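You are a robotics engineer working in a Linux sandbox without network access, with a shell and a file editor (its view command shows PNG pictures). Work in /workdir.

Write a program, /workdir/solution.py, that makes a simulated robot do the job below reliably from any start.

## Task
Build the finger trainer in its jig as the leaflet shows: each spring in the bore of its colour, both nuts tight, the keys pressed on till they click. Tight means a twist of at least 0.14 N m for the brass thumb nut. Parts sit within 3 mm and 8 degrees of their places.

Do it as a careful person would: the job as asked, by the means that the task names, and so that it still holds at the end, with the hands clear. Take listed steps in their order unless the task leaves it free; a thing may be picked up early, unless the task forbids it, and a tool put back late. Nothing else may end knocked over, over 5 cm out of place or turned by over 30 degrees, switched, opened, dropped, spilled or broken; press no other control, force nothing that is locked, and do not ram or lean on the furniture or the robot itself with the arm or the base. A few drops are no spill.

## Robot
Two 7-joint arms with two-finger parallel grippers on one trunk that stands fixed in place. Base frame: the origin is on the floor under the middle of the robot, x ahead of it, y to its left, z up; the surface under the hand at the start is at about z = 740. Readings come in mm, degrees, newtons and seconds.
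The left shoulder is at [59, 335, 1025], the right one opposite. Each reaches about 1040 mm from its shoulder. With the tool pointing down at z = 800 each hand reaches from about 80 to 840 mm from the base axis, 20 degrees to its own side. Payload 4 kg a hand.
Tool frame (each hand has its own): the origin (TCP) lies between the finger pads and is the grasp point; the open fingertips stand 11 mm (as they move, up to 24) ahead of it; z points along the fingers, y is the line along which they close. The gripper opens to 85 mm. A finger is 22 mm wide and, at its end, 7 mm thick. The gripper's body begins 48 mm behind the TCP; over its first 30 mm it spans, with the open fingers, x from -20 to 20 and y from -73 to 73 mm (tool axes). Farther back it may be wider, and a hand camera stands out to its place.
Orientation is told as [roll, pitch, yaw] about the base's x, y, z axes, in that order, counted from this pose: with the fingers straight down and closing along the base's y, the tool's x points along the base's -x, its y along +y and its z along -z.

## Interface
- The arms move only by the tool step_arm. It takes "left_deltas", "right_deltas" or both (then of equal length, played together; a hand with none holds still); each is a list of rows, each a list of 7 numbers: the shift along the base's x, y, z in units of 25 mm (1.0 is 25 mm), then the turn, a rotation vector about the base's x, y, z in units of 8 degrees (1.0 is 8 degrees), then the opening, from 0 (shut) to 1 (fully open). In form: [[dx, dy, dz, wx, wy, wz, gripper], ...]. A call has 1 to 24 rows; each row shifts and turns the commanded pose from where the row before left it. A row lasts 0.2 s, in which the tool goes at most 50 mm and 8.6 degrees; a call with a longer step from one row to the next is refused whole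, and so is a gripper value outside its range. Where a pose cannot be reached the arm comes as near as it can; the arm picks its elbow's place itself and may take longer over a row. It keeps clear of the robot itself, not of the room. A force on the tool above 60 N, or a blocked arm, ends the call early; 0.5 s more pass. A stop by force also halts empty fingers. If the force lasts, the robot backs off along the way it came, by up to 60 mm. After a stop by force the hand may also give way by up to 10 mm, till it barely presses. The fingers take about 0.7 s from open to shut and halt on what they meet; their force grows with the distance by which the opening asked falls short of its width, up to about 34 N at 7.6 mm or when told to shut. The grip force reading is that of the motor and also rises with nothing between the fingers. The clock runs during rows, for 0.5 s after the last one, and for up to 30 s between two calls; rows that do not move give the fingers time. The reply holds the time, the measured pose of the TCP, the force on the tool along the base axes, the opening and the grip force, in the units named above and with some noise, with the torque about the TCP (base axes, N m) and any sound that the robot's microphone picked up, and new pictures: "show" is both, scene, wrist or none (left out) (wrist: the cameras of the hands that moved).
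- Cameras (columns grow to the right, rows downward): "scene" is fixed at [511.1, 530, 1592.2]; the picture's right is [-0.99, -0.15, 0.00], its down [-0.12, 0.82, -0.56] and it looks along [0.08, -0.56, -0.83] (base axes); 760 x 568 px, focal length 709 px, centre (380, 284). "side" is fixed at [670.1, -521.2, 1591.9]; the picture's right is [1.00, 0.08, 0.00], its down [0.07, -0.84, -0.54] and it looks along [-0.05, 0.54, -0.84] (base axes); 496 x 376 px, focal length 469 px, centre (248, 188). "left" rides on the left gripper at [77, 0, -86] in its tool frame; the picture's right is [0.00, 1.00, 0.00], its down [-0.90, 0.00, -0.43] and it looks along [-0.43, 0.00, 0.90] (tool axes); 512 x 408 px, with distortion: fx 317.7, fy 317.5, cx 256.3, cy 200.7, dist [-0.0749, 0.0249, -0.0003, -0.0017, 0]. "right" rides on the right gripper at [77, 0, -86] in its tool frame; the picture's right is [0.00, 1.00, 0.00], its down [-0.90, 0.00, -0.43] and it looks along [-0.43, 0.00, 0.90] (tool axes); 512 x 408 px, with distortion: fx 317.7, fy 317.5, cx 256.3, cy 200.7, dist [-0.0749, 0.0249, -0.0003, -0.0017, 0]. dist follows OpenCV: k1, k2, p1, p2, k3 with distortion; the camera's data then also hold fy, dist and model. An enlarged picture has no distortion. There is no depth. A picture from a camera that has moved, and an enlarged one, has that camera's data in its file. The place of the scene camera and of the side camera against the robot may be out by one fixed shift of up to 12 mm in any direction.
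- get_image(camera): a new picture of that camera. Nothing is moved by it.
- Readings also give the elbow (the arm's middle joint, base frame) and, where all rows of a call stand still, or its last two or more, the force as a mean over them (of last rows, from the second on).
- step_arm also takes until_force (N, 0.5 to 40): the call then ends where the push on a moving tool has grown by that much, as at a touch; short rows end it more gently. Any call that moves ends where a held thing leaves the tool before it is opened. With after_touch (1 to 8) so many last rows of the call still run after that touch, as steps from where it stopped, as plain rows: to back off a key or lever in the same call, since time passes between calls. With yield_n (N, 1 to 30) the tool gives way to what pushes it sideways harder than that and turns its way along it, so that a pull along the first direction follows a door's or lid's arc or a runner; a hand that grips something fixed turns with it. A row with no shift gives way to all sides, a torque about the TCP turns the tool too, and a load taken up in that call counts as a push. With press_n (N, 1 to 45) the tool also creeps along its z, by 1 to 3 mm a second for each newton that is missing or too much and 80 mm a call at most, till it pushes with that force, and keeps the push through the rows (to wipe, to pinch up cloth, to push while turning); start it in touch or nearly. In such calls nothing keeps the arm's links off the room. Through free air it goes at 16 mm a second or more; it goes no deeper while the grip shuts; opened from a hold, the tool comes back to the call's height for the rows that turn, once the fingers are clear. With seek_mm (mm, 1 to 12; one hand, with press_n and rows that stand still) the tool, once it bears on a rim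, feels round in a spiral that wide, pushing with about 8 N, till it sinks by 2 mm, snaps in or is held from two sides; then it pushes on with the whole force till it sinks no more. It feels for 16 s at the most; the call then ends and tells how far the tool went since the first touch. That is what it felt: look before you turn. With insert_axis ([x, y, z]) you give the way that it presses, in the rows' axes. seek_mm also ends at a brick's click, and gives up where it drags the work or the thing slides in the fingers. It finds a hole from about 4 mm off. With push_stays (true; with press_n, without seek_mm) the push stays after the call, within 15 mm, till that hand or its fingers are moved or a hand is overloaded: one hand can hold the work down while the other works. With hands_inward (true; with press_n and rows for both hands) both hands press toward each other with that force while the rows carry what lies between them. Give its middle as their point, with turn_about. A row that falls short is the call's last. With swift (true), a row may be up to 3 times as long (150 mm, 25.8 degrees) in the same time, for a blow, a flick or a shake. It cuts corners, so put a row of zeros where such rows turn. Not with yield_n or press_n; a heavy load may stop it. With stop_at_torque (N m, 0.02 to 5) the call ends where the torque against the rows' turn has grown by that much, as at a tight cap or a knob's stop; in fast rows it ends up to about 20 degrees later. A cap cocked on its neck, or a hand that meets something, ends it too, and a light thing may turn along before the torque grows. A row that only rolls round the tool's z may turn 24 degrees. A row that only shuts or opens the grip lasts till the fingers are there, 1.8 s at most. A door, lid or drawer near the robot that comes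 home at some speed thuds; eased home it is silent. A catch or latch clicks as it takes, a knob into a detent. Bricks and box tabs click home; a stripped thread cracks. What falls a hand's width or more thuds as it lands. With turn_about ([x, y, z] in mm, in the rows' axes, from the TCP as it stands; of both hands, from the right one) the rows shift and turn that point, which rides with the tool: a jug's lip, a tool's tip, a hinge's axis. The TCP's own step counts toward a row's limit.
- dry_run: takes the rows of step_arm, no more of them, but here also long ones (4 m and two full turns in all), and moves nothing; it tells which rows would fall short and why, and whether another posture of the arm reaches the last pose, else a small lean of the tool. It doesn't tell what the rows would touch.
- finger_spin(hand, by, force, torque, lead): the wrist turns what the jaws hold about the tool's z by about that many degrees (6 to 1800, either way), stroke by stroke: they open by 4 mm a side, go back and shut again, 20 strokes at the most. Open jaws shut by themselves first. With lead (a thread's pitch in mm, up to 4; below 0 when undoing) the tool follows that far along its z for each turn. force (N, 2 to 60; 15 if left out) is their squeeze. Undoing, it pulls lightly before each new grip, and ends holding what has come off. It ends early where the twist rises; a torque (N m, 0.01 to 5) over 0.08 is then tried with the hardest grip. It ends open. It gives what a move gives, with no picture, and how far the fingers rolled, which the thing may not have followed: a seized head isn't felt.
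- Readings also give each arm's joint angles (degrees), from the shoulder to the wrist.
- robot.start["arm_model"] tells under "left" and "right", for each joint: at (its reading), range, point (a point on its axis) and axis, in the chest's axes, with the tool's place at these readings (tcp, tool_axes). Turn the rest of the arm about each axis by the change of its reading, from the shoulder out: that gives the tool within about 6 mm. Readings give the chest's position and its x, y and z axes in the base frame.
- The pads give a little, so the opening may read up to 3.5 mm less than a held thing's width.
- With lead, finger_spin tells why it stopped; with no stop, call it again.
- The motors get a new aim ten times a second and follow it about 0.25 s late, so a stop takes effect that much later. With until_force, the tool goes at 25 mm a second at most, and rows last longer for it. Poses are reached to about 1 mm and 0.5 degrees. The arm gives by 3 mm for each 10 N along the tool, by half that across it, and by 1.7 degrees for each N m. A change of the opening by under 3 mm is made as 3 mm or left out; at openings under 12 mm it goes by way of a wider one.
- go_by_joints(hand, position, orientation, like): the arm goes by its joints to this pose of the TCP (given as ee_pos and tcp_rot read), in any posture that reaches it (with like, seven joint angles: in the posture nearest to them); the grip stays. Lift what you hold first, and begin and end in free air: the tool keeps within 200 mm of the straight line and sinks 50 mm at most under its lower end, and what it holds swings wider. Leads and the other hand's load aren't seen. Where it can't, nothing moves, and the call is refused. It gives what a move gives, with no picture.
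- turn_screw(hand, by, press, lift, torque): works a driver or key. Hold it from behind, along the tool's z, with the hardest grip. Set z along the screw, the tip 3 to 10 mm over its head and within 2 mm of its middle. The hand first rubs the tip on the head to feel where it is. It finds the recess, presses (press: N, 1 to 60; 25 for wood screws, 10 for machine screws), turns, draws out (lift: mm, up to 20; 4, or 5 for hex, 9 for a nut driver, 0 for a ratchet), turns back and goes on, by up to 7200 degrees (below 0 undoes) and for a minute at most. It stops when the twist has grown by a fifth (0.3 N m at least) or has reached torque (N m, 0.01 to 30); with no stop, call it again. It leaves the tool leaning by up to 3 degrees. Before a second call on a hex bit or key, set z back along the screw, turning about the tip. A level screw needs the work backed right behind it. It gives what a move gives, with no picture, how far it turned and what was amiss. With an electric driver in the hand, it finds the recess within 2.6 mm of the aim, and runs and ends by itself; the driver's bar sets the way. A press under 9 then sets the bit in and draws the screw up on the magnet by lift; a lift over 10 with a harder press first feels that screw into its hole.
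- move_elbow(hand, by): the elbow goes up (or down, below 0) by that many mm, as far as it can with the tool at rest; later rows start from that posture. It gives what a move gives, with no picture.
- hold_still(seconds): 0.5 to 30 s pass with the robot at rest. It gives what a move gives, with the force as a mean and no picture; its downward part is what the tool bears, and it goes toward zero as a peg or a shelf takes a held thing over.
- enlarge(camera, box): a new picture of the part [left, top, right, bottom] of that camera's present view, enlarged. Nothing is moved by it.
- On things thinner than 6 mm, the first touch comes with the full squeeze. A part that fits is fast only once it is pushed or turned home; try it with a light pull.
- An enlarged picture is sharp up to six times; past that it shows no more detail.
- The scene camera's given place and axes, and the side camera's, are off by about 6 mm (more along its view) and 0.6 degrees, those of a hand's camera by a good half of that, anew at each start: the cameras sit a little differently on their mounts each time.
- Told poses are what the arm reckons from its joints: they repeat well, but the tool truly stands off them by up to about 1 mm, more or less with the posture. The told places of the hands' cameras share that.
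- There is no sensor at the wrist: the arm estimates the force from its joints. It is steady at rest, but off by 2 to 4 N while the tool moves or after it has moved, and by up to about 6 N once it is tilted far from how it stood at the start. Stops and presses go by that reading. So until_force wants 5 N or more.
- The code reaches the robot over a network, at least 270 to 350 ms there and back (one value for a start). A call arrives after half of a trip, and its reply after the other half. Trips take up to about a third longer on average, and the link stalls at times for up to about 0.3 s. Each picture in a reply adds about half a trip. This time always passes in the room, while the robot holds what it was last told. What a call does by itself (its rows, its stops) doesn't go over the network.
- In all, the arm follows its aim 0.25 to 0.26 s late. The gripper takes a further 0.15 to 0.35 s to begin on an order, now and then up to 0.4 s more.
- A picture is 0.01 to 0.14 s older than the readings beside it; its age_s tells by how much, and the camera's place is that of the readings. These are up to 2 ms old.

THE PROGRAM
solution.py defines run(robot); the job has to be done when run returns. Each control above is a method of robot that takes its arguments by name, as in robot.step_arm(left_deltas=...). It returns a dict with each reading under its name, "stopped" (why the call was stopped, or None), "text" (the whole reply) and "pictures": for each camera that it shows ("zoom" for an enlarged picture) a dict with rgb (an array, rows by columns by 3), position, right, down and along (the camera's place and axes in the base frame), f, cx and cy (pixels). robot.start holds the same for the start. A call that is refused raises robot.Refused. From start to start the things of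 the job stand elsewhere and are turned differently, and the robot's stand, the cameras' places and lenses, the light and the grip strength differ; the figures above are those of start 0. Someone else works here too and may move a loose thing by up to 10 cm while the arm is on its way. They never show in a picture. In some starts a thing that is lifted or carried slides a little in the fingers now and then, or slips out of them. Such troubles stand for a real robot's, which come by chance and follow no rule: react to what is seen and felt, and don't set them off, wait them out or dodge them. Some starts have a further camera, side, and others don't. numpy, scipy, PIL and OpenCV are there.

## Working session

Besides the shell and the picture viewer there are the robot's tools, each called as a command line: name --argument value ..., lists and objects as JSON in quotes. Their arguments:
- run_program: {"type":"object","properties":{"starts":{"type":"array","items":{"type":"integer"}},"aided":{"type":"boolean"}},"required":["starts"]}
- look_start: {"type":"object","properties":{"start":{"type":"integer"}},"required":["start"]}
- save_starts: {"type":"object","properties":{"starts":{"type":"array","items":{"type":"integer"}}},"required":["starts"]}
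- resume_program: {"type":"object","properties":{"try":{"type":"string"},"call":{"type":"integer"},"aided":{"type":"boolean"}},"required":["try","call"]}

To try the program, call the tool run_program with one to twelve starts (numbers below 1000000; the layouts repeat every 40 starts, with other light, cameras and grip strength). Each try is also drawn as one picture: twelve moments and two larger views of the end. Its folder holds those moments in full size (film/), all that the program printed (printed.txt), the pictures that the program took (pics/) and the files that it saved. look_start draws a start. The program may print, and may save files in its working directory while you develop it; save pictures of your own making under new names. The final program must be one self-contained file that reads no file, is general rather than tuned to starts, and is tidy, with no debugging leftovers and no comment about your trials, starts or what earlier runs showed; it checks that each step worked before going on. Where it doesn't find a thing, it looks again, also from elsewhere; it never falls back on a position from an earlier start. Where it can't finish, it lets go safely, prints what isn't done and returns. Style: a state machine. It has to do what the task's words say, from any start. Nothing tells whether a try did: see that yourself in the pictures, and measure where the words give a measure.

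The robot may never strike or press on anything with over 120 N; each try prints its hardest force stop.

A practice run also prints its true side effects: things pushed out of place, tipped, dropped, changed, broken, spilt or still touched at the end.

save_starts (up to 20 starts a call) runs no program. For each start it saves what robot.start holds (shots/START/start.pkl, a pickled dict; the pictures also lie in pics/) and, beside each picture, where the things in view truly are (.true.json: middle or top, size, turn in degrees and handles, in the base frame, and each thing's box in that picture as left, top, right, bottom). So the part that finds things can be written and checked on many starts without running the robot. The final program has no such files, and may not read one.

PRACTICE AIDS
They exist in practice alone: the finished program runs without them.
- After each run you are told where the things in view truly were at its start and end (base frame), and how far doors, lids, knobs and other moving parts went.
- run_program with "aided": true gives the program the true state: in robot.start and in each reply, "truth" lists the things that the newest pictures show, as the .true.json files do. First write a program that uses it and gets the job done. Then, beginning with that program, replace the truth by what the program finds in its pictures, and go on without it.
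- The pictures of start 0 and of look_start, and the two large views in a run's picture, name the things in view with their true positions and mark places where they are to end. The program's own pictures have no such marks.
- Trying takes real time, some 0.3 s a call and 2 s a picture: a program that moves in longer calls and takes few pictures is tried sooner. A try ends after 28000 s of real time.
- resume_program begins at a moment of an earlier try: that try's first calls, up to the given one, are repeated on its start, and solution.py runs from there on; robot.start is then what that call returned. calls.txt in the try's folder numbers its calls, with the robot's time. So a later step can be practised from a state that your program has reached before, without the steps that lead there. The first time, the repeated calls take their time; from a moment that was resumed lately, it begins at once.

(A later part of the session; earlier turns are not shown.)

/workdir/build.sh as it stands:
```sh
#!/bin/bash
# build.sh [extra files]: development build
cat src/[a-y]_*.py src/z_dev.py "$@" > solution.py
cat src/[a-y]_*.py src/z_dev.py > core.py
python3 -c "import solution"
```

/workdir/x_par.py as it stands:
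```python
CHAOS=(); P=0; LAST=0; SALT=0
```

```bash
cd /workdir; cat src/g_job.py
```

```text
# ----------------------------------------------------------------------------
# The state machine
# ----------------------------------------------------------------------------

PARKING = (480.0, 340.0, 950.0)
LOOKOUTS_Y, OUTER_LOOKOUTS_Y = (30, 200, 370, -30, -200, -370), (510, -510)
LOOKOUT_ROUNDS = ((690, 330), (570, 300), (740, 260))     # x of the camera, and its height over the table
OVERVIEW_HEIGHT, TRAVEL_HEIGHT = 290.0, 150.0
NEAR_SIDE = ((520, 150), (520, 0))      # the stretch of table on which fallen parts are stood up
THREAD_PITCH, NUT_TORQUE, PROOF_TORQUE = 0.8, 0.19, 0.26
PINCHED_PRESS, HARDEST_PRESS = 20.0, 46.0
PUSH_PITCH = -3.0               # just enough for the reach; more would cock the key


class State(Enum):
    PREPARE = "prepare"
    NEXT_STEP = "next_step"
    SEARCH = "search"
    FIND = "find"
    SURVEY = "survey"
    PICK = "pick"
    SET_DOWN = "set_down"
    AIM = "aim"
    INSERT = "insert"
    PRESS = "press"
    RELEASE = "release"
    CHECK = "check"
    LOST = "lost"
    TIGHTEN = "tighten"
    PUSH = "push"
    MEASURE = "measure"
    GIVE_UP = "give_up"
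    FINISH = "finish"
    DONE = "done"


MOST_VISITS = {State.FIND: 70, State.PICK: 16, State.AIM: 12, State.CHECK: 12, State.TIGHTEN: 4, State.PUSH: 3,
               State.MEASURE: 6}


class Job:
    """Each state is a method that does its share of the work and names the next state."""

    def __init__(self, robot):
        self.rig, self.table = Rig(robot), Table()
        self.arm = self.rig.left
        self.to_do = list(STEPS)
        self.trouble = ""
        self.lookout_visits = Counter()
        self.lead = self.overview = self.planner = self.plan = self.target = None
        self.begin_step()

    def run(self, state=State.PREPARE):
        while state is not State.DONE:
            self.visits[state] += 1
            if self.visits[state] > MOST_VISITS.get(state, np.inf):
                state = self.fail(f"too many tries to {state.value}")
            try:
                state = getattr(self, state.value)()
            except self.rig.robot.Refused as refusal:
                state = State.DONE if state is State.FINISH else (
                    State.FINISH if state is State.GIVE_UP else self.fail(f"a move was refused: {refusal}"))

    # What the states share

    @property
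    def step(self):
        return self.to_do[0]

    @property
    def wanted(self):
        return JIG if self.table.jig is None else self.step.kind

    @property
    def holding(self):
        width = self.plan.grip.width
        return self.arm.asked_opening < width - 2 < self.arm.opening < width + 3

    def begin_step(self):
        self.visits, self.failed_grasps, self.plan = Counter(), [], None
        self.hunch = place_of(self.arm.tool if self.table.jig is None else self.table.jig)
        self.begin_search(0)

    def begin_search(self, round_number):
        self.search_round = round_number
        self.lookouts = [*LOOKOUTS_Y, *OUTER_LOOKOUTS_Y * (round_number > 0)]

    def fail(self, trouble):
        self.trouble = trouble
        return State.GIVE_UP

    def travel(self, goal, **options):
        return self.arm.travel(goal, self.table.height + TRAVEL_HEIGHT, **options)

    def hover(self, goal):
        """Travels to a pose from which something is to be measured finely."""
        return self.travel(goal, show="wrist")

    def carry_toward(self, goal):
        """Carries the held part low over the table, where it can't fall far, as long as that way is free."""
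        arm = self.arm
        load = np.concatenate([hand_points(self.plan.grip.width), self.step.kind.box(self.plan.hold)])
        tallest = max(TRAY_HEIGHT, *(step.kind.raised + step.kind.size[2] for step in self.to_do))
        low = shifted(arm.aim, Z * max(self.table.height + tallest + 12 - apply(arm.aim, load)[:, 2].min(), 0))
        way = [shifted(low, share * (place_of(goal) - place_of(low)) * [1, 1, 0]) for share in np.linspace(0, 1, 30)]
        free = list(takewhile(lambda tool: self.planner.clearance(apply(tool, load)).min() > 35, way))
        if len(free) > 1 and low[2, 3] < goal[2, 3] - 20:
            arm.go(low, free[-1])

    def park(self):
        arm = self.arm
        aside = pose(np.multiply(PARKING, [1, arm.side, 1]), attitude(90 * arm.side, WORK_PITCH))
        self.travel(aside)
        if arm.wrist_flipped:
            arm.unflip(aside)

    def use(self, arm):
        if arm is not self.arm:
            self.park()
            self.arm = arm

    def use_arm_for(self, y, leeway):
        if y * self.arm.side < -leeway:
            self.use(self.rig.left if y > 0 else self.rig.right)

    def look_over(self, place, height=OVERVIEW_HEIGHT):
        """Takes a whole picture from above a place, and notes what it shows."""
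        if self.arm.wrist_flipped:
            self.park()
        self.travel(self.arm.over([*place[:2], self.table.height], height * (Z + 0.12 * self.arm.side * Y)))
        view = self.arm.look()
        self.table.note(view, [JIG] if self.wanted is JIG else {step.kind for step in self.to_do})
        return view

    def find_from_above(self, guess):
        """Where the step's part stands on the trainer; None if it doesn't show."""
        self.use_arm_for(guess[1, 3], 0)
        self.hover(self.arm.over(place_of(guess), Z * 220))
        where, quality = locate(self.arm.look_at(self.step.kind.box(guess), 6), self.step.seat.fitted, guess, 3)
        return where if quality > 0.5 else None

    def come_down_on(self, part, height, opening, pitch=0.0):
        """Brings the fingers down till their tips are at a height over a part's foot."""
        arm = self.arm
        goal = pose(place_of(part) + Z * height, attitude(90 * arm.side, pitch)) @ pose(-Z * fingertip_reach(opening))
        arm.asked_opening = opening
        self.travel(shifted(goal, Z * 25))
        arm.settle(shifted(goal, Z * 15))
        return arm.go(goal, speed=25, until_force=8) or arm.settle(goal)

    def press_home(self, hardest):
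        """Pushes down, a little at a time and in line, till it clicks; then takes the load off."""
        arm, start = self.arm, self.arm.tool
        while not self.rig.clicked and arm.read("contact_force")[2] < hardest and arm.miss(start)[2] > -9:
            if arm.shift(-0.7 * arm.miss(start) * [1, 1, 0] - 4 * Z, speed=12, loaded=True):
                break
        if self.rig.clicked:
            arm.shift(-2 * Z, speed=12, loaded=True)
        arm.go(shifted(start, Z * arm.miss(start)[2]), speed=30)

    def on_frame(self, x, height):
        return self.table.work @ pose([x, 0, height])

    def tool_at(self, height):
        """The tool's pose that has the held part's foot at this height, in line with its seat."""
        return self.target @ pose(Z * height, turn(Z, self.plan.flip)) @ inverse(self.plan.hold)

    def held_height(self):
        return (inverse(self.target) @ self.arm.tool @ self.plan.hold)[2, 3]

    def standoffs(self):
        """Poses over the seat from which it shows beside the held part, the best first."""
        arm, seat, entry = self.arm, self.step.seat, self.tool_at(self.step.seat.entry)
        base = self.on_frame(self.step.x, seat.base_height)
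        tools = [arm.drawn_in(shifted(entry, Z * STANDOFF_HEIGHT - away * unit(entry[:3, 0] * [1, 1, 0]) - inward * X),
                              FULL_REACH - 4) for away, inward in seat.standoffs]

        def share_hidden(tool):
            eye = place_of(tool @ arm.mount)
            points = apply(base, np.concatenate(seat.base(apply(inverse(base), eye)))[:, 0])
            screens = [self.step.kind.screen(tool @ self.plan.hold), *finger_boxes(tool, self.plan.grip.width)]
            return np.any([hidden_by(eye, points, *box) for box in screens], 0).mean()

        shares = [share_hidden(tool) for tool in tools]
        return [tools[k] for k in np.argsort(np.maximum(shares, min(shares) + 0.12), kind="stable")]

    def standoff(self, state):
        """A new one of the standoffs for each visit to a state."""
        standoffs = self.standoffs()
        return standoffs[max(self.visits[state] - 1, 0) % len(standoffs)]

    def measure_hold(self):
        """Looks at the part in the fingers; tells if it showed."""
        arm, plan = self.arm, self.plan
        hold = hold_seen(arm.look_at(self.step.kind.box(arm.tool @ plan.hold), 8), self.step, plan.waist, plan.hold)
        plan.hold = plan.hold if hold is None else hold
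        return hold is not None

    def find_base(self, reach=3.0):
        """Looks for what the step's part goes on; gives the seat's pose, or None if it doesn't show."""
        seat = self.step.seat
        guess = self.on_frame(self.step.x, seat.base_height)
        view = self.arm.look_at(corners(guess, *seat.base_size, 0.7 * seat.base_size[2]), 5)
        if self.holding:
            view.screens.append(self.step.kind.screen(view.tool @ self.plan.hold))
        base, quality = locate(view, seat.base, guess, reach, 1.5 * self.step.kind.long)
        return base @ pose(-Z * seat.base_height) if quality > 0.5 else None

    def put_at(self, place):
        """Sets the held part down at a place and lets go; tells if it was still held there."""
        arm, plan = self.arm, self.plan
        self.travel(shifted(place @ inverse(plan.hold), Z * HOVER))
        if self.holding:
            known = plan.rest is not None or self.measure_hold()
            down = place @ inverse(plan.hold)
            arm.go(shifted(down, Z * (6 if known else 20)))
            arm.go(shifted(down, -Z * (3 if known else 12)), speed=12, until_force=6)
        held = self.holding
        arm.grip(plan.grip.width + 14)
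        arm.shift(Z * HOVER)
        return held

    def grasp_failed(self):
        """Notes the grasp, so that another is tried; after two, the part may not be standing as it should."""
        self.failed_grasps.append(self.plan.grasp)
        if len(self.failed_grasps) > 1:
            self.table.upset.add(self.step.kind)
        return State.FIND

    def try_anew(self):
        """Aims again; but every third time the part is set down, to be looked at and taken afresh."""
        if self.visits[State.AIM] % 3:
            return State.AIM
        self.table.upset.add(self.step.kind)
        return State.SET_DOWN

    # The states

    def prepare(self):
        """Brings both hands to their sides and finds how their cameras sit."""
        for self.arm in (self.rig.right, self.rig.left):
            self.park()
            for _ in range(3):
                if self.arm.calibrate():
                    break
                self.arm.shift([50, 0, 0], rest=1)
            else:
                return self.fail(f"the {self.arm.name} camera doesn't show its fingers")
        self.begin_step()
        self.hunch[1] = 1.0
        return State.SEARCH

    def next_step(self):
        step = self.to_do.pop(0)
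        if not step.tighten:
            self.table.built.append((step.kind, self.on_frame(step.x, step.seat.height)))
        self.begin_step()
        if not self.to_do:
            return State.FINISH
        return State.TIGHTEN if self.step.tighten else State.FIND

    def search(self):
        """Looks down from the next lookout; when all have been tried, begins anew from others."""
        if not self.lookouts:
            if self.search_round + 1 == len(LOOKOUT_ROUNDS):
                return self.fail(f"no {self.wanted.name} is to be seen that can be taken")
            if self.wanted is JIG or self.search_round == 0:
                self.table.doubt(self.wanted)
            self.begin_search(self.search_round + 1)
        y = min(self.lookouts, key=lambda y: abs(y - self.hunch[1]) + 300 * self.lookout_visits[y]
                + 200 * (y * self.arm.side < 0))
        self.lookouts.remove(y)
        self.lookout_visits[y] += 1
        self.use_arm_for(y, 0)
        x, height = LOOKOUT_ROUNDS[self.search_round]
        self.look_over([x, y], height)
        return State.FIND

    def find(self):
        """Follows up the nearest lead, and chooses a grip if it is the part."""
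        kind, table = self.wanted, self.table
        lead = table.nearest_lead(kind, self.hunch, unlikely_too=not self.lookouts)
        if lead is None:
            self.visits[State.FIND] -= 1
            return State.SEARCH
        self.hunch = place_of(lead.where)
        self.use_arm_for(self.hunch[1], 20)
        table.leads.remove(lead)
        view = self.look_over(self.hunch)
        seen = table.nearest_lead(kind, self.hunch, unlikely_too=True)
        if seen is None or not near(seen, kind, lead.where, 30):
            if self.search_round == 0 or not lead.likely or kind is JIG:
                table.rule_out(lead)
                return State.FIND
            seen = lead
        self.lead, self.overview = seen, view
        if kind in table.upset:
            return State.SURVEY
        where = identify(self.arm.look_at(kind.box(seen.where), 10), kind, table.guesses(view, seen), 7)
        if where is None and seen.likely and kind is not JIG:
            return State.SURVEY
        if where is None:
            table.rule_out(seen)
            return State.FIND
        if kind is JIG:
            table.set_jig(where)
            table.note(view, {step.kind for step in self.to_do})
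            self.begin_step()
            return State.FIND
        self.planner = Planner(table, [view], self.step, where)
        self.plan = self.planner.best_grip(self.rig.arms, self.arm, self.failed_grasps)
        return State.SURVEY if self.plan is None else State.PICK

    def survey(self):
        """Looks at a lead from three sides, for a part that may lie anyhow, and chooses how to take it."""
        arm, kind, table, lead = self.arm, self.step.kind, self.table, self.lead
        ground = pose([*lead.where[:2, 3], table.height], lead.where[:3, :3])
        on_trainer = box_distance(place_of(ground), table.jig, *TRAINER) < 15
        space = corners(ground, kind.size[0] + 25, 30 + 30 * (kind is FRAME), 95 if on_trainer else 45)
        views, close_views = [self.overview], [arm.look_at(space)]
        for lean in (turn(X, 20 * arm.side), turn(Y, -22)):
            self.travel(arm.over(place_of(ground), lean @ Z * 270, lean))
            views.append(arm.look())
            close_views.append(arm.look_at(space))
        poses = [where for where in any_pose(close_views, kind, lead.where, table.height)
                 if not table.is_built(kind, where)]
        self.plan = None
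        if poses and tilt_of(poses[0]) < 0.5:
            self.planner = Planner(table, views, self.step, poses[0])
            self.plan = self.planner.best_grip(self.rig.arms, arm, self.failed_grasps)
        if poses and self.plan is None:
            views += [self.look_over([x, y * arm.side], 330) for x, y in NEAR_SIDE]
            self.planner = Planner(table, views, self.step, poses[0])
            self.plan = self.planner.best_rescue(self.rig.arms, arm, self.failed_grasps)
        if self.plan is None:
            table.rule_out(lead)
            return State.FIND
        return State.PICK

    def pick(self):
        """Looks again from close by, grips the part and lifts it."""
        plan, kind, grip = self.plan, self.step.kind, self.plan.grip
        self.use(plan.arm)
        arm = self.arm
        arm.asked_opening = grip.opening
        self.hover(shifted(plan.grasp, Z * HOVER))
        view = arm.look_at(kind.box(plan.part), 7)
        if plan.rest is None:
            part = identify(view, kind, [plan.part], 4)
        else:
            part, quality = refit([view], kind, plan.part, [1.5, 1.5, 0.3, 0, 0, 2])
            part = part if quality > 0.5 else plan.part
        if part is None:
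            return self.grasp_failed()
        plan.part = part
        arm.go(shifted(plan.grasp, Z * (HOVER - 6)), plan.grasp, speed=25, until_force=8)
        if norm(arm.miss(plan.grasp)) < 2.5:
            arm.grip(grip.squeeze)
        if not self.holding:
            arm.grip(grip.opening)
            arm.shift(Z * HOVER)
            return self.grasp_failed()
        hold = inverse(arm.tool) @ part
        plan.hold = shifted(hold, -Y * apply(hold, plan.waist)[1])
        self.table.clear(kind, part)
        arm.shift(Z * HOVER)
        if not self.holding:
            return State.LOST
        self.target = self.on_frame(self.step.x, 0)
        return State.SET_DOWN if plan.flip is None else State.AIM

    def set_down(self):
        """Puts the part on a free place in easy reach, to take it anew."""
        place = self.planner.free_place(self.plan)
        if place is None:
            place = self.plan.part
            self.failed_grasps.append(self.plan.grasp)
        if not self.put_at(place):
            return State.LOST
        self.hunch = apply(place, self.step.kind.middle) * [1, 1, 0] + Z * self.table.height
        self.table.false_leads.clear()
        self.table.leads.append(Lead(self.step.kind, pose(self.hunch), True))
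        return State.FIND

    def aim(self):
        """Carries the part to beside its seat, and measures both from there."""
        standoff = self.standoff(State.AIM)
        self.carry_toward(standoff)
        if self.holding:
            self.arm.travel(standoff, standoff[2, 3], show="wrist")
        if not self.holding:
            return State.LOST
        target = self.find_base() if self.measure_hold() else None
        if target is None:
            return self.try_anew()
        self.target = target
        return State.INSERT

    def insert(self):
        """Lowers the part onto its seat, feeling for the way in if it catches."""
        arm, kind, seat = self.arm, self.step.kind, self.step.seat
        self.rig.clicked = False
        arm.go(self.tool_at(seat.entry + (25 if kind.long else 15)))
        if self.holding:
            arm.settle(self.tool_at(seat.entry + 3))
        if not self.holding:
            return State.LOST
        slack = min(2.5, 0.7 * (seat.entry - seat.height))
        if kind is NUT:
            arm.shift(-Z * (self.held_height() - seat.height + 2), speed=12)
        else:
            arm.shift(-Z * (self.held_height() - seat.height + 2), speed=15, until_force=7)
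        if self.holding and self.held_height() > seat.height + slack:
            if kind is PLATE or self.held_height() > seat.entry - 2.5:
                arm.play([STILL] * 2, press_n=6, seek_mm=3, insert_axis=[0, 0, -1])
            if self.holding and seat.height + slack < self.held_height() < seat.entry - 2.5:
                arm.shift(-Z * (self.held_height() - seat.height + 2), speed=15, until_force=10)
            if self.holding and norm(arm.miss(self.tool_at(0))[:2]) > 1.5:
                arm.go(self.tool_at(self.held_height()), speed=10)
        if not self.holding:
            return State.RELEASE
        if self.held_height() > max(seat.height + slack, (seat.entry + seat.height) / 2):
            arm.shift(Z * (seat.entry + 12 - self.held_height()), speed=30)
            return self.try_anew()
        return State.PRESS if kind is KEY else State.RELEASE

    def press(self):
        """Presses the key on while it is still in the fingers."""
        self.press_home(PINCHED_PRESS)
        return State.RELEASE

    def release(self):
        """Opens the fingers and draws back to where the seat shows."""
        arm, standoff = self.arm, self.standoffs()[0]
        arm.grip(self.step.grip.width + 10)
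        clear = arm.drawn_in(shifted(arm.aim, Z * min(standoff[2, 3] - arm.aim[2, 3], 45)), FULL_REACH)
        arm.go(clear, standoff, speed=90, rest=1)
        return State.CHECK

    def check(self):
        """Sees whether the part is on its seat."""
        step, seat = self.step, self.step.seat
        heights = (seat.height, KEY_HEIGHT) if step.kind is KEY else (seat.height,)
        view = self.arm.look_at(step.kind.box(self.target @ pose(Z * seat.height)), 7)
        for height in heights[::-1]:
            guess = self.target @ pose(Z * height)
            where, quality = locate(view, seat.fitted, guess, 2, 1.0 * step.kind.long)
            if quality > 0.68 and marks_shown(view, step.kind, where) > 0.3:
                if step.kind is FRAME:
                    self.table.work = where
                return State.MEASURE if step.kind is KEY else State.NEXT_STEP
        if self.visits[State.CHECK] % 3 == 0 or (step.kind is not PLATE and self.find_base() is not None):
            return State.LOST
        self.arm.go(shifted(self.standoff(State.CHECK), Z * 20), rest=1)
        return State.CHECK

    def lost(self):
        """The part has left the fingers: looks first at the place under the hand."""
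        self.hunch = apply(self.arm.tool, Z * fingertip_reach(0)) * [1, 1, 0] + Z * self.table.height
        self.arm.grip(self.plan.grip.width + 10)
        self.table.doubt(self.step.kind)
        self.begin_search(0)
        self.look_over(self.hunch)
        return State.FIND

    def tighten(self):
        """Spins the nut down with the wrist till the twist is reached."""
        nut = self.find_from_above(self.on_frame(self.step.x, (NUT_HEIGHT + NUT_SEAT.height) / 2))
        if nut is None:
            return State.TIGHTEN
        arm = self.arm
        stopped = self.come_down_on(nut, 14, NUT_GRIP.width + 10)
        for _ in range(5):
            stopped = stopped or arm.spin(1440, THREAD_PITCH, 15, NUT_TORQUE)
        tight = "rose to the torque" in (stopped or "")
        if tight:
            arm.spin(30, THREAD_PITCH, 30, PROOF_TORQUE)
        arm.shift(Z * 30)
        return State.MEASURE if tight else State.TIGHTEN

    def push(self):
        """Presses a key that isn't home from above, with the flat end of the shut fingers."""
        key = self.find_from_above(self.on_frame(self.step.x, KEY_SEAT.height))
        if key is not None:
            self.rig.clicked = False
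            self.come_down_on(key, KEY.size[2] + 1, 0, PUSH_PITCH)
            self.press_home(HARDEST_PRESS)
            self.arm.shift(Z * 30)
        return State.MEASURE

    def measure(self):
        """Sees from the side whether the nut or the key is right down, against the plate."""
        arm, step = self.arm, self.step
        height, slack = (KEY_HEIGHT, 2.5) if step.kind is KEY else (NUT_HEIGHT, 2.2)
        lean = 40 - 5 * self.visits[State.MEASURE]
        way = turn(Y, -lean) @ Z * 260 + Y * 15 * arm.side
        self.travel(arm.over(place_of(self.on_frame(0, POST_TOP)), way, turn(Y, 15 - lean)))
        frame, quality = locate(arm.look_at(corners(self.table.work, *TRAINER, 20), 2), built_outline,
                                self.table.work, 3, 1.5)
        guess = frame @ pose([step.x, 0, height])
        rise = rise_seen(arm.look_at(step.kind.box(guess), 12), step.seat.fitted, guess)
        seen = quality > 0.5 and rise is not None and rise > -4
        if seen and rise < slack:
            return State.NEXT_STEP
        if not seen and self.visits[State.MEASURE] % 2:
            return State.MEASURE
        return State.PUSH if step.kind is KEY else State.TIGHTEN

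    def give_up(self):
        """Sets down what is held, and tells what is left."""
        print(f"Stopped: {self.trouble}. Not done:", "; ".join(step.text for step in self.to_do))
        if self.plan is not None and self.holding:
            self.put_at(self.plan.part)
        return State.FINISH

    def finish(self):
        self.park()
        if not self.to_do:
            print("The finger trainer is built.")
        return State.DONE


def run(robot):
    Job(robot).run()
```

```bash
cd /workdir; cat src/z_dev.py; echo "CHAOS=(9,10,11,14,15,16,17); P=0.5; LAST=99; SALT=0" > x_par.py; ./build.sh x_chaos.py x_par.py; awk 'length>120 {print FILENAME": "FNR": "length}' src/[a-y]_*.py; python3 -m pyflakes --version
```

```text
# ---- development harness
import pickle, time, io, base64, traceback, sys
np.set_printoptions(precision=2, suppress=True, linewidth=200)
KNOWN=('time','_ee_pos','_tcp_rot','_contact_force','_ft_torque','_grip_width','_grip_force','_joint angles','_elbow','chest','allow a turn','mean force','stopped')
LOG=[]
def say(*a): LOG.append(' '.join(map(str,a)))
class Spy:
    def __init__(s,robot):
        s.r=robot; s.start=robot.start; s.Refused=robot.Refused; s.log=[]; s.last=robot.start; s.tag=''; s.n=0; s.truth=robot.start.get('truth'); s.extra={'fits':[],'states':{}}; s.notes=[]
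    def __getattr__(s,name):
        f=getattr(s.r,name)
        def call(**kw):
            try: r=f(**kw)
            except Exception as e: say('  REFUSED',name,e); s.n+=1; raise
            s.n+=1
            if r.get('truth'): s.truth=r['truth']
            if 'time' in r and name not in('enlarge','get_image'):
                s.last=r
                h=kw.get('hand') or ('left' if 'left_deltas' in kw else 'right')
                extra=[l for l in r['text'].split('\n') if not any(k in l.split(':')[0] for k in KNOWN)]
                o={k:v for k,v in kw.items() if 'deltas' not in k and k not in('hand','insert_axis','show')}
                rows=kw.get(h+'_deltas'); d=''
                if rows: d=f"{len(rows)}x {(np.sum(rows,0)[:3]*25).round(1)}"
                say(f"  #{s.n} {r['time']:.1f} {h[0]} {name if name!='step_arm' else ''} {d} {o or ''} -> {r[h+'_ee_pos']} {r[h+'_tcp_rot']} F{r[h+'_contact_force']} w{r[h+'_grip_width']}",(r['stopped'] or '').split('; the commanded')[0],' | '.join(extra))
            for c,p in (r.get('pictures') or {}).items():
                if name=='step_arm': continue
                p['index']=len(s.log); q=dict(p); q['cam']=kw.get('camera',c); q['tag']=s.tag; q['call']=s.n; q['truth']=r.get('truth')
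                q['rgb']=cv2.imencode('.jpg',p['rgb'],[cv2.IMWRITE_JPEG_QUALITY,97,cv2.IMWRITE_JPEG_SAMPLING_FACTOR,cv2.IMWRITE_JPEG_SAMPLING_FACTOR_444])[1]
                s.log.append(q)
            return r
        return call
    def save(s):
        pickle.dump(s.log,open('log.pkl','wb')); pickle.dump(s.extra,open('extra.pkl','wb')); open('trace.txt','w').write('\n'.join(LOG)+'\n')
def desc(T): return f"{T[:3,3]} yaw {heading(T[:3,0]):.1f} lean {np.degrees(T[:2,2]).round(1)}"
def six(T): return np.r_[T[:3,3],turn_vector(T[:3,:3])]
def named():
    G=globals(); N={k:v for k,v in G.items() if isinstance(v,(Kind,Grip,Seat,Pinch))}
    N.update({'spring'+k:v for k,v in SPRINGS.items()}); N.update({f'step{i}':v for i,v in enumerate(STEPS)}); N.update({'state'+v.name:v for v in State})
    N.update({'class'+k:v for k,v in G.items() if isinstance(v,type) and v.__module__==Job.__module__})
    return N
def freeze(job,state):
    N={id(v):k for k,v in named().items()}; b=io.BytesIO()
    class P(pickle.Pickler):
        def persistent_id(s,o):
            if isinstance(o,Spy): return 'spy'
            if isinstance(o,dict) and ('text' in o and 'pictures' in o): return 'start'
            if isinstance(o,np.ndarray) and o.size>3000: return 'none'
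            return N.get(id(o))
    P(b).dump((job,state)); return b.getvalue()
def thaw(blob,spy):
    N=dict(named(),spy=spy,start=spy.start,none=None)
    class U(pickle.Unpickler):
        def persistent_load(s,k): return N[k]
    return U(io.BytesIO(blob)).load()
def instrument(spy):
    G=globals(); init=View.__init__; fit=fit_outline; view=Arm.view
    def arm_view(arm,picture):
        v=view(arm,picture); v.index=picture.get('index')
        if v.index is not None: spy.log[v.index].update(mount=arm.mount,told=arm.told_mount,opening=v.opening,mat=arm.mat)
        return v
    Arm.view=arm_view
    def fit2(sightings,guess,*a,**k):
        T,q=fit(sightings,guess,*a,**k); o=sightings[0][1].__name__
        for v,_ in sightings: spy.extra['fits'].append((getattr(v,'index',None),o,T,q))
        say(f"    fit{len(spy.extra['fits'])-1} pic{getattr(sightings[0][0],'index',None)} {o} {desc(T)} q{q:.2f}")
        return T,q
    G['fit_outline']=fit2
    ap=any_pose
    def ap2(views,kind,*a):
        G['fit_outline']=fit; r=ap(views,kind,*a); G['fit_outline']=fit2
        for v in views[1:2]: spy.extra['fits'].append((v.index,'body:'+kind.name,r[0] if r else a[0],float(bool(r))))
        say(f"    fit{len(spy.extra['fits'])-1} pic{views[1].index} any_pose lead",a[0][:3,3],[(apply(T,kind.middle).round(1).tolist(),round(tilt_of(T))) for T in r[:3]]); return r
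    G['any_pose']=ap2
    rf=refit
    def rf2(views,kind,*a):
        n=len(spy.extra['fits']); r=rf(views,kind,*a); F=spy.extra['fits']; F[n:]=[(i,'body:'+kind.name,T,q) for i,o,T,q in F[n:]]; return r
    G['refit']=rf2
    ms=marks_shown
    def ms2(*a):
        r=ms(*a); LOG[-1]+=f" marks {r:.2f}"; return r
    G['marks_shown']=ms2
    hs=hold_seen
    def hs2(view,kind,waist,hold):
        r=hs(view,kind,waist,hold) 
        if r is not None: say('    hold change',(apply(r,waist)-apply(hold,waist)),turn_vector(r[:3,:3]@hold[:3,:3].T))
        return r
    G['hold_seen']=hs2
    def wrapstate(state):
        f=getattr(Job,state.value)
        def g(job):
            if state in(State.NEXT_STEP,State.FIND,State.SEARCH,State.TIGHTEN,State.AIM,State.INSERT,State.LOST,State.PICK,State.CHECK,State.MEASURE,State.PUSH,State.SET_DOWN): spy.extra['states'].setdefault(spy.n,freeze(job,state))
            spy.tag=state.value+' '+(job.wanted.name if job.to_do else '')
            say(f"{state.name} [{job.step.text if job.to_do else ''}] call {spy.n} t={spy.last['time']:.0f}")
            t0=time.process_time(); r=f(job)
            if state in(State.FIND,State.SURVEY) and r is State.PICK: say('    plan',desc(job.plan.part),'tilt %.0f'%tilt_of(job.plan.part),'rest',job.plan.rest,'w',job.plan.grip.width,job.plan.grip.opening,'crowd %.1f'%job.planner.crowding(job.plan.grasp,job.plan.grip.opening),job.plan.arm.name,attitude_angles(job.plan.grasp[:3,:3]),'flip',job.plan.flip,'stretch %.0f'%job.plan.arm.stretch(job.plan.grasp),'cpu %.1f'%(time.process_time()-t0))
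            if state in(State.INSERT,State.PRESS): say('    held at',(inverse(job.target)@job.arm.tool@job.plan.hold)[:3,3])
            usual={'FIND':'PICK SEARCH SURVEY','SURVEY':'PICK','SET_DOWN':'FIND','PICK':'AIM','AIM':'INSERT','INSERT':'RELEASE PRESS','CHECK':'NEXT_STEP MEASURE','MEASURE':'NEXT_STEP','TIGHTEN':'MEASURE'}.get(state.name)
            if usual and r.name not in usual and job.to_do and spy.n>20: spy.notes.append(f"{len(STEPS)-len(job.to_do)}:{state.name}>{r.name}@{spy.n}" if r is not State.SET_DOWN or state is not State.PICK else f"{len(STEPS)-len(job.to_do)}:({tilt_of(job.plan.part):.0f}>{job.plan.rest})")
            if spy.truth and job.to_do and state in(State.PICK,State.AIM,State.INSERT,State.CHECK,State.LOST,State.TIGHTEN,State.MEASURE,State.SURVEY):
                say('    TRUTH',[(t['centre'],t['yaw'],t['tilt']) for t in spy.truth if job.step.kind.name in t['name']])
            return r
        setattr(Job,state.value,g)
    for st in State:
        if st is not State.DONE: wrapstate(st)
def run(robot):
    spy=Spy(robot); instrument(spy); t0=time.time()
    try:
        if globals().get('BLOB'):
            job,state=thaw(base64.b64decode(BLOB),spy); spy.n=BLOBN
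        else: job,state=Job(spy),State.PREPARE
        if 'tweak' in globals(): state=tweak(job,state) or state
        job.run(state)
    except BaseException:
        say(traceback.format_exc()); raise
    finally:
        spy.save(); print(' '.join(spy.notes),f"| sim {spy.last['time']:.0f}s real {time.time()-t0:.0f}s calls {spy.n}")
src/d_shapes.py: 200: 121
src/d_shapes.py: 204: 126
src/f_planning.py: 131: 125
src/f_planning.py: 202: 122
python3.13: No module named pyflakes
```

run_program --starts '[24,25,27,28,29,31]' --aided true

```text
start 24: the program ran to its end; ended at 1218 s after 538 calls; force stops 0; side effects: none; picture: runs/036_start24/film.png
truly, at the start (base frame, mm): black trainer frame middle [850.0, 73.0, 775.0], turned -70.0 degrees; silver guide plate middle [813.0, -132.0, 755.0], turned -103.0 degrees; yellow spring middle [743.0, 242.0, 776.0], turned -99.0 degrees; white plunger middle [705.0, 349.0, 765.0], turned -99.0 degrees; red spring middle [758.0, 341.0, 776.0], turned -99.0 degrees; white plunger middle [697.0, 300.0, 765.0], turned -99.0 degrees; green spring middle [736.0, 193.0, 776.0], turned -99.0 degrees; white plunger middle [690.0, 250.0, 765.0], turned -99.0 degrees; blue spring middle [751.0, 292.0, 776.0], turned -99.0 degrees; white plunger middle [682.0, 201.0, 765.0], turned -99.0 degrees; teal finger key middle [635.0, -109.0, 747.0], turned -54.0 degrees; teal finger key middle [767.0, -237.0, 747.0], turned -95.0 degrees; teal finger key middle [632.0, -221.0, 747.0], turned -100.0 degrees; teal finger key middle [675.0, -215.0, 747.0], turned -66.0 degrees; brass thumb nut middle [572.0, -217.0, 752.0], turned -68.0 degrees; brass thumb nut middle [591.0, -166.0, 752.0], turned -113.0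 degrees
truly, at the end (base frame, mm): black trainer frame middle [700.0, -1.0, 785.0], turned -90.0 degrees; silver guide plate middle [701.0, 0.0, 806.0], turned -90.0 degrees; yellow spring middle [700.0, 33.0, 778.0], turned -99.0 degrees; white plunger middle [700.0, 33.0, 807.0], turned -99.0 degrees; red spring middle [700.0, 11.0, 778.0], turned -113.0 degrees; white plunger middle [701.0, 11.0, 807.0], turned -98.0 degrees; green spring middle [701.0, -12.0, 778.0], turned -101.0 degrees; white plunger middle [701.0, -11.0, 807.0], turned -100.0 degrees; blue spring middle [701.0, -34.0, 778.0], turned -100.0 degrees; white plunger middle [701.0, -34.0, 807.0], turned -100.0 degrees; teal finger key middle [700.0, 33.0, 827.0], turned -9.0 degrees; teal finger key middle [701.0, -11.0, 827.0], turned 141.0 degrees; teal finger key middle [701.0, -34.0, 827.0], turned -107.0 degrees; teal finger key middle [701.0, 11.0, 827.0], turned -70.0 degrees; brass thumb nut middle [701.0, -67.0, 821.0], turned -84.0 degrees; brass thumb nut middle [700.0, 65.0, 821.0], turned -134.0 degrees
The finger trainer is built.
5:FIND>FIND@117 [drop9] 9:AIM>LOST@211 [drop11] 11:AIM>LOST@269 [drop15] 15:AIM>LOST@370 [drop16] 16:AIM>LOST@424 16:(90>90) 16:(90>0) | sim 1218s real 1671s calls 538

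start 25: the program ran to its end; ended at 1181 s after 542 calls; force stops 0; side effects: none; picture: runs/036_start25/film.png
truly, at the start (base frame, mm): black trainer frame middle [787.0, 73.0, 775.0], turned -101.0 degrees; silver guide plate middle [803.0, -155.0, 755.0], turned -82.0 degrees; yellow spring middle [625.0, 154.0, 776.0], turned -104.0 degrees; white plunger middle [596.0, 264.0, 765.0], turned -104.0 degrees; red spring middle [649.0, 251.0, 776.0], turned -104.0 degrees; white plunger middle [585.0, 215.0, 765.0], turned -104.0 degrees; green spring middle [614.0, 105.0, 776.0], turned -104.0 degrees; white plunger middle [573.0, 166.0, 765.0], turned -104.0 degrees; blue spring middle [637.0, 202.0, 776.0], turned -104.0 degrees; white plunger middle [561.0, 118.0, 765.0], turned -104.0 degrees; teal finger key middle [594.0, -151.0, 747.0], turned -54.0 degrees; teal finger key middle [756.0, -284.0, 747.0], turned -72.0 degrees; teal finger key middle [734.0, -160.0, 747.0], turned -78.0 degrees; teal finger key middle [615.0, -214.0, 747.0], turned -73.0 degrees; brass thumb nut middle [778.0, -345.0, 752.0], turned -125.0 degrees; brass thumb nut middle [668.0, -324.0, 752.0], turned -66.0 degrees
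truly, at the end (base frame, mm): black trainer frame middle [700.0, -1.0, 785.0], turned -90.0 degrees; silver guide plate middle [700.0, -1.0, 806.0], turned -90.0 degrees; white plunger middle [700.0, 32.0, 807.0], turned -103.0 degrees; white plunger middle [700.0, -34.0, 807.0], turned -106.0 degrees; green spring middle [700.0, -12.0, 778.0], turned -106.0 degrees; white plunger middle [699.0, 10.0, 807.0], turned -104.0 degrees; blue spring middle [700.0, -34.0, 778.0], turned -104.0 degrees; white plunger middle [700.0, -12.0, 807.0], turned -106.0 degrees; teal finger key middle [699.0, 10.0, 827.0], turned -100.0 degrees; teal finger key middle [700.0, -34.0, 827.0], turned -65.0 degrees; teal finger key middle [700.0, 32.0, 827.0], turned -78.0 degrees; teal finger key middle [700.0, -12.0, 827.0], turned -63.0 degrees; brass thumb nut middle [700.0, -67.0, 821.0], turned -130.0 degrees; brass thumb nut middle [699.0, 65.0, 821.0], turned -87.0 degrees; spring rack middle [605.0, 184.0, 754.0], turned -104.0 degrees; plate rest middle [804.0, -154.0, 746.0], turned -82.0 degrees
The finger trainer is built.
5:FIND>FIND@114 5:FIND>FIND@117 9:AIM>LOST@205 9:(6>0) [drop9] 9:AIM>LOST@250 [drop15] 15:AIM>LOST@400 [drop16] 16:AIM>LOST@451 16:(1>0) | sim 1181s real 1648s calls 542

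start 27: the program ran to its end; ended at 553 s after 376 calls; force stops 0; side effects: none; picture: runs/036_start27/film.png
truly, at the start (base frame, mm): black trainer frame middle [835.0, 95.0, 775.0], turned -107.0 degrees; silver guide plate middle [802.0, -171.0, 755.0], turned -76.0 degrees; yellow spring middle [732.0, 279.0, 776.0], turned -100.0 degrees; white plunger middle [697.0, 388.0, 765.0], turned -100.0 degrees; red spring middle [750.0, 378.0, 776.0], turned -100.0 degrees; white plunger middle [688.0, 338.0, 765.0], turned -100.0 degrees; green spring middle [723.0, 230.0, 776.0], turned -100.0 degrees; white plunger middle [679.0, 289.0, 765.0], turned -100.0 degrees; blue spring middle [741.0, 329.0, 776.0], turned -100.0 degrees; white plunger middle [670.0, 240.0, 765.0], turned -100.0 degrees; teal finger key middle [599.0, -69.0, 747.0], turned -67.0 degrees; teal finger key middle [606.0, -107.0, 747.0], turned -93.0 degrees; teal finger key middle [671.0, -207.0, 747.0], turned -63.0 degrees; teal finger key middle [727.0, -184.0, 747.0], turned -71.0 degrees; brass thumb nut middle [576.0, -180.0, 752.0], turned -56.0 degrees; brass thumb nut middle [726.0, -311.0, 752.0], turned -120.0 degrees
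truly, at the end (base frame, mm): black trainer frame middle [700.0, -1.0, 785.0], turned -90.0 degrees; silver guide plate middle [840.0, -35.0, 743.0], turned -80.0 degrees; yellow spring middle [700.0, 32.0, 778.0], turned -101.0 degrees; white plunger middle [700.0, 32.0, 807.0], turned -100.0 degrees; red spring middle [700.0, 10.0, 778.0], turned -116.0 degrees; white plunger middle [700.0, 10.0, 807.0], turned -102.0 degrees; green spring middle [699.0, -12.0, 778.0], turned -100.0 degrees; white plunger middle [699.0, -12.0, 807.0], turned -100.0 degrees; blue spring middle [700.0, -33.0, 778.0], turned -100.0 degrees; white plunger middle [700.0, -34.0, 807.0], turned -100.0 degrees; teal finger key middle [599.0, -69.0, 747.0], turned -67.0 degrees; teal finger key middle [606.0, -107.0, 747.0], turned -93.0 degrees; teal finger key middle [671.0, -207.0, 747.0], turned -63.0 degrees; teal finger key middle [727.0, -184.0, 747.0], turned -71.0 degrees; brass thumb nut middle [576.0, -180.0, 752.0], turned -56.0 degrees; brass thumb nut middle [726.0, -311.0, 752.0], turned -120.0 degrees
Stopped: no plate is to be seen that can be taken. Not done: put on the guide plate; put on the nut at the square end; put on the nut at the round end; tighten the nut at the square end; tighten the nut at the round end; press on the key over the yellow spring; press on the key over the red spring; press on the key over the green spring; press on the key over the blue spring
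4:SURVEY>FIND@117 4:SURVEY>FIND@127 9:FIND>FIND@230 [drop9] 9:AIM>LOST@250 9:SURVEY>FIND@266 9:FIND>FIND@270 9:FIND>FIND@272 9:FIND>FIND@282 9:FIND>FIND@284 9:FIND>FIND@286 9:SURVEY>FIND@329 9:SURVEY>FIND@338 9:SURVEY>FIND@351 9:SURVEY>FIND@371 | sim 553s real 551s calls 376

start 28: the program ran to its end; ended at 1406 s after 669 calls; force stops 0; side effects: none; picture: runs/036_start28/film.png
truly, at the start (base frame, mm): black trainer frame middle [843.0, 103.0, 775.0], turned -61.0 degrees; silver guide plate middle [837.0, -99.0, 755.0], turned -111.0 degrees; yellow spring middle [648.0, 256.0, 776.0], turned -87.0 degrees; white plunger middle [588.0, 353.0, 765.0], turned -87.0 degrees; red spring middle [642.0, 356.0, 776.0], turned -87.0 degrees; white plunger middle [591.0, 303.0, 765.0], turned -87.0 degrees; green spring middle [651.0, 206.0, 776.0], turned -87.0 degrees; white plunger middle [594.0, 253.0, 765.0], turned -87.0 degrees; blue spring middle [645.0, 306.0, 776.0], turned -87.0 degrees; white plunger middle [597.0, 203.0, 765.0], turned -87.0 degrees; teal finger key middle [765.0, -121.0, 747.0], turned -66.0 degrees; teal finger key middle [671.0, -242.0, 747.0], turned -70.0 degrees; teal finger key middle [765.0, -226.0, 747.0], turned -80.0 degrees; teal finger key middle [678.0, -200.0, 747.0], turned -83.0 degrees; brass thumb nut middle [611.0, -323.0, 752.0], turned -59.0 degrees; brass thumb nut middle [711.0, -354.0, 752.0], turned -80.0 degrees
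truly, at the end (base frame, mm): black trainer frame middle [700.0, -1.0, 785.0], turned -90.0 degrees; silver guide plate middle [701.0, 0.0, 806.0], turned -91.0 degrees; yellow spring middle [701.0, 32.0, 778.0], turned -88.0 degrees; white plunger middle [701.0, 33.0, 807.0], turned -88.0 degrees; red spring middle [700.0, 11.0, 778.0], turned -87.0 degrees; white plunger middle [701.0, 11.0, 807.0], turned -87.0 degrees; green spring middle [700.0, -12.0, 778.0], turned -87.0 degrees; white plunger middle [701.0, -11.0, 807.0], turned -87.0 degrees; blue spring middle [700.0, -34.0, 778.0], turned -82.0 degrees; white plunger middle [701.0, -33.0, 807.0], turned -82.0 degrees; teal finger key middle [701.0, 33.0, 827.0], turned -6.0 degrees; teal finger key middle [701.0, -33.0, 827.0], turned 5.0 degrees; teal finger key middle [701.0, -11.0, 827.0], turned -76.0 degrees; teal finger key middle [701.0, 11.0, 827.0], turned 172.0 degrees; brass thumb nut middle [701.0, 65.0, 821.0], turned 93.0 degrees; brass thumb nut middle [700.0, -67.0, 821.0], turned 52.0 degrees
The finger trainer is built.
5:FIND>FIND@120 [drop10] 10:AIM>LOST@235 10:(90>90) 10:(90>0) 11:FIND>FIND@315 [drop11] 11:AIM>LOST@332 11:(90>90) 11:(90>0) [drop15] 15:AIM>LOST@481 15:(90>0) [drop17] 17:AIM>LOST@588 17:(180>90) 17:(90>0) | sim 1406s real 1840s calls 669

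start 29: the program ran to its end; ended at 1329 s after 612 calls; force stops 0; side effects: none; picture: runs/036_start29/film.png
truly, at the start (base frame, mm): black trainer frame middle [781.0, 116.0, 775.0], turned -85.0 degrees; silver guide plate middle [816.0, -85.0, 755.0], turned -93.0 degrees; yellow spring middle [681.0, 224.0, 776.0], turned -99.0 degrees; white plunger middle [644.0, 332.0, 765.0], turned -99.0 degrees; red spring middle [698.0, 323.0, 776.0], turned -99.0 degrees; white plunger middle [636.0, 282.0, 765.0], turned -99.0 degrees; green spring middle [673.0, 175.0, 776.0], turned -99.0 degrees; white plunger middle [628.0, 233.0, 765.0], turned -99.0 degrees; blue spring middle [689.0, 273.0, 776.0], turned -99.0 degrees; white plunger middle [620.0, 184.0, 765.0], turned -99.0 degrees; teal finger key middle [734.0, -152.0, 747.0], turned -79.0 degrees; teal finger key middle [540.0, -156.0, 747.0], turned -82.0 degrees; teal finger key middle [600.0, -78.0, 747.0], turned -76.0 degrees; teal finger key middle [621.0, -137.0, 747.0], turned -121.0 degrees; brass thumb nut middle [623.0, -255.0, 752.0], turned -110.0 degrees; brass thumb nut middle [618.0, -332.0, 752.0], turned -91.0 degrees
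truly, at the end (base frame, mm): black trainer frame middle [700.0, 0.0, 785.0], turned -90.0 degrees; silver guide plate middle [700.0, 1.0, 806.0], turned -90.0 degrees; yellow spring middle [700.0, 34.0, 778.0], turned -100.0 degrees; white plunger middle [700.0, 34.0, 807.0], turned -99.0 degrees; red spring middle [700.0, 12.0, 778.0], turned -100.0 degrees; white plunger middle [700.0, 12.0, 807.0], turned -99.0 degrees; green spring middle [700.0, -10.0, 778.0], turned -99.0 degrees; white plunger middle [700.0, -10.0, 807.0], turned -99.0 degrees; blue spring middle [700.0, -32.0, 778.0], turned -103.0 degrees; white plunger middle [700.0, -32.0, 807.0], turned -102.0 degrees; teal finger key middle [700.0, 12.0, 828.0], turned -79.0 degrees; teal finger key middle [700.0, -32.0, 827.0], turned -75.0 degrees; teal finger key middle [700.0, 34.0, 828.0], turned -88.0 degrees; teal finger key middle [700.0, -10.0, 828.0], turned -33.0 degrees; brass thumb nut middle [700.0, 66.0, 821.0], turned -130.0 degrees; brass thumb nut middle [700.0, -66.0, 821.0], turned -41.0 degrees
The finger trainer is built.
0:FIND>FIND@34 9:FIND>FIND@212 11:PICK>LOST@266 [drop11] 11:AIM>LOST@285 11:(90>90) 11:(90>0) [drop14] 14:AIM>LOST@415 [drop16] 16:AIM>LOST@500 16:(90>90) 16:(90>0) | sim 1328s real 1813s calls 612

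start 31: the program ran to its end; ended at 1485 s after 727 calls; force stops 0; side effects: none; picture: runs/036_start31/film.png
truly, at the start (base frame, mm): black trainer frame middle [752.0, 150.0, 775.0], turned -86.0 degrees; silver guide plate middle [800.0, -66.0, 755.0], turned -110.0 degrees; yellow spring middle [648.0, 196.0, 776.0], turned -105.0 degrees; white plunger middle [621.0, 306.0, 765.0], turned -105.0 degrees; red spring middle [673.0, 293.0, 776.0], turned -105.0 degrees; white plunger middle [608.0, 258.0, 765.0], turned -105.0 degrees; green spring middle [635.0, 147.0, 776.0], turned -105.0 degrees; white plunger middle [595.0, 210.0, 765.0], turned -105.0 degrees; blue spring middle [660.0, 244.0, 776.0], turned -105.0 degrees; white plunger middle [583.0, 161.0, 765.0], turned -105.0 degrees; teal finger key middle [630.0, -149.0, 747.0], turned -71.0 degrees; teal finger key middle [632.0, -239.0, 747.0], turned -82.0 degrees; teal finger key middle [605.0, -56.0, 747.0], turned -112.0 degrees; teal finger key middle [592.0, -118.0, 747.0], turned -82.0 degrees; brass thumb nut middle [575.0, -288.0, 752.0], turned -84.0 degrees; brass thumb nut middle [666.0, -311.0, 752.0], turned -63.0 degrees
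truly, at the end (base frame, mm): black trainer frame middle [700.0, -1.0, 785.0], turned -90.0 degrees; silver guide plate middle [700.0, -1.0, 806.0], turned -89.0 degrees; yellow spring middle [699.0, 32.0, 778.0], turned -105.0 degrees; white plunger middle [699.0, 32.0, 807.0], turned -104.0 degrees; red spring middle [700.0, 10.0, 778.0], turned -104.0 degrees; white plunger middle [700.0, 10.0, 807.0], turned -105.0 degrees; green spring middle [700.0, -12.0, 778.0], turned -104.0 degrees; white plunger middle [700.0, -12.0, 807.0], turned -105.0 degrees; blue spring middle [700.0, -34.0, 778.0], turned -104.0 degrees; white plunger middle [701.0, -34.0, 807.0], turned -105.0 degrees; teal finger key middle [701.0, -34.0, 827.0], turned 128.0 degrees; teal finger key middle [700.0, -12.0, 827.0], turned -76.0 degrees; teal finger key middle [699.0, 32.0, 827.0], turned -35.0 degrees; teal finger key middle [700.0, 10.0, 827.0], turned -88.0 degrees; brass thumb nut middle [700.0, -67.0, 821.0], turned -87.0 degrees; brass thumb nut middle [700.0, 65.0, 821.0], turned 93.0 degrees
The finger trainer is built.
[drop9] 9:AIM>LOST@202 9:(24>0) [drop10] 10:AIM>LOST@269 10:(90>90) 10:(90>0) 11:FIND>FIND@347 11:(2>0) [drop11] 11:AIM>LOST@387 [drop14] 14:AIM>LOST@460 14:(90>90) 14:(90>0) [drop16] 16:AIM>LOST@591 17:(180>90) 17:(90>0) [drop17] 17:AIM>LOST@690 | sim 1485s real 1938s calls 727
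```

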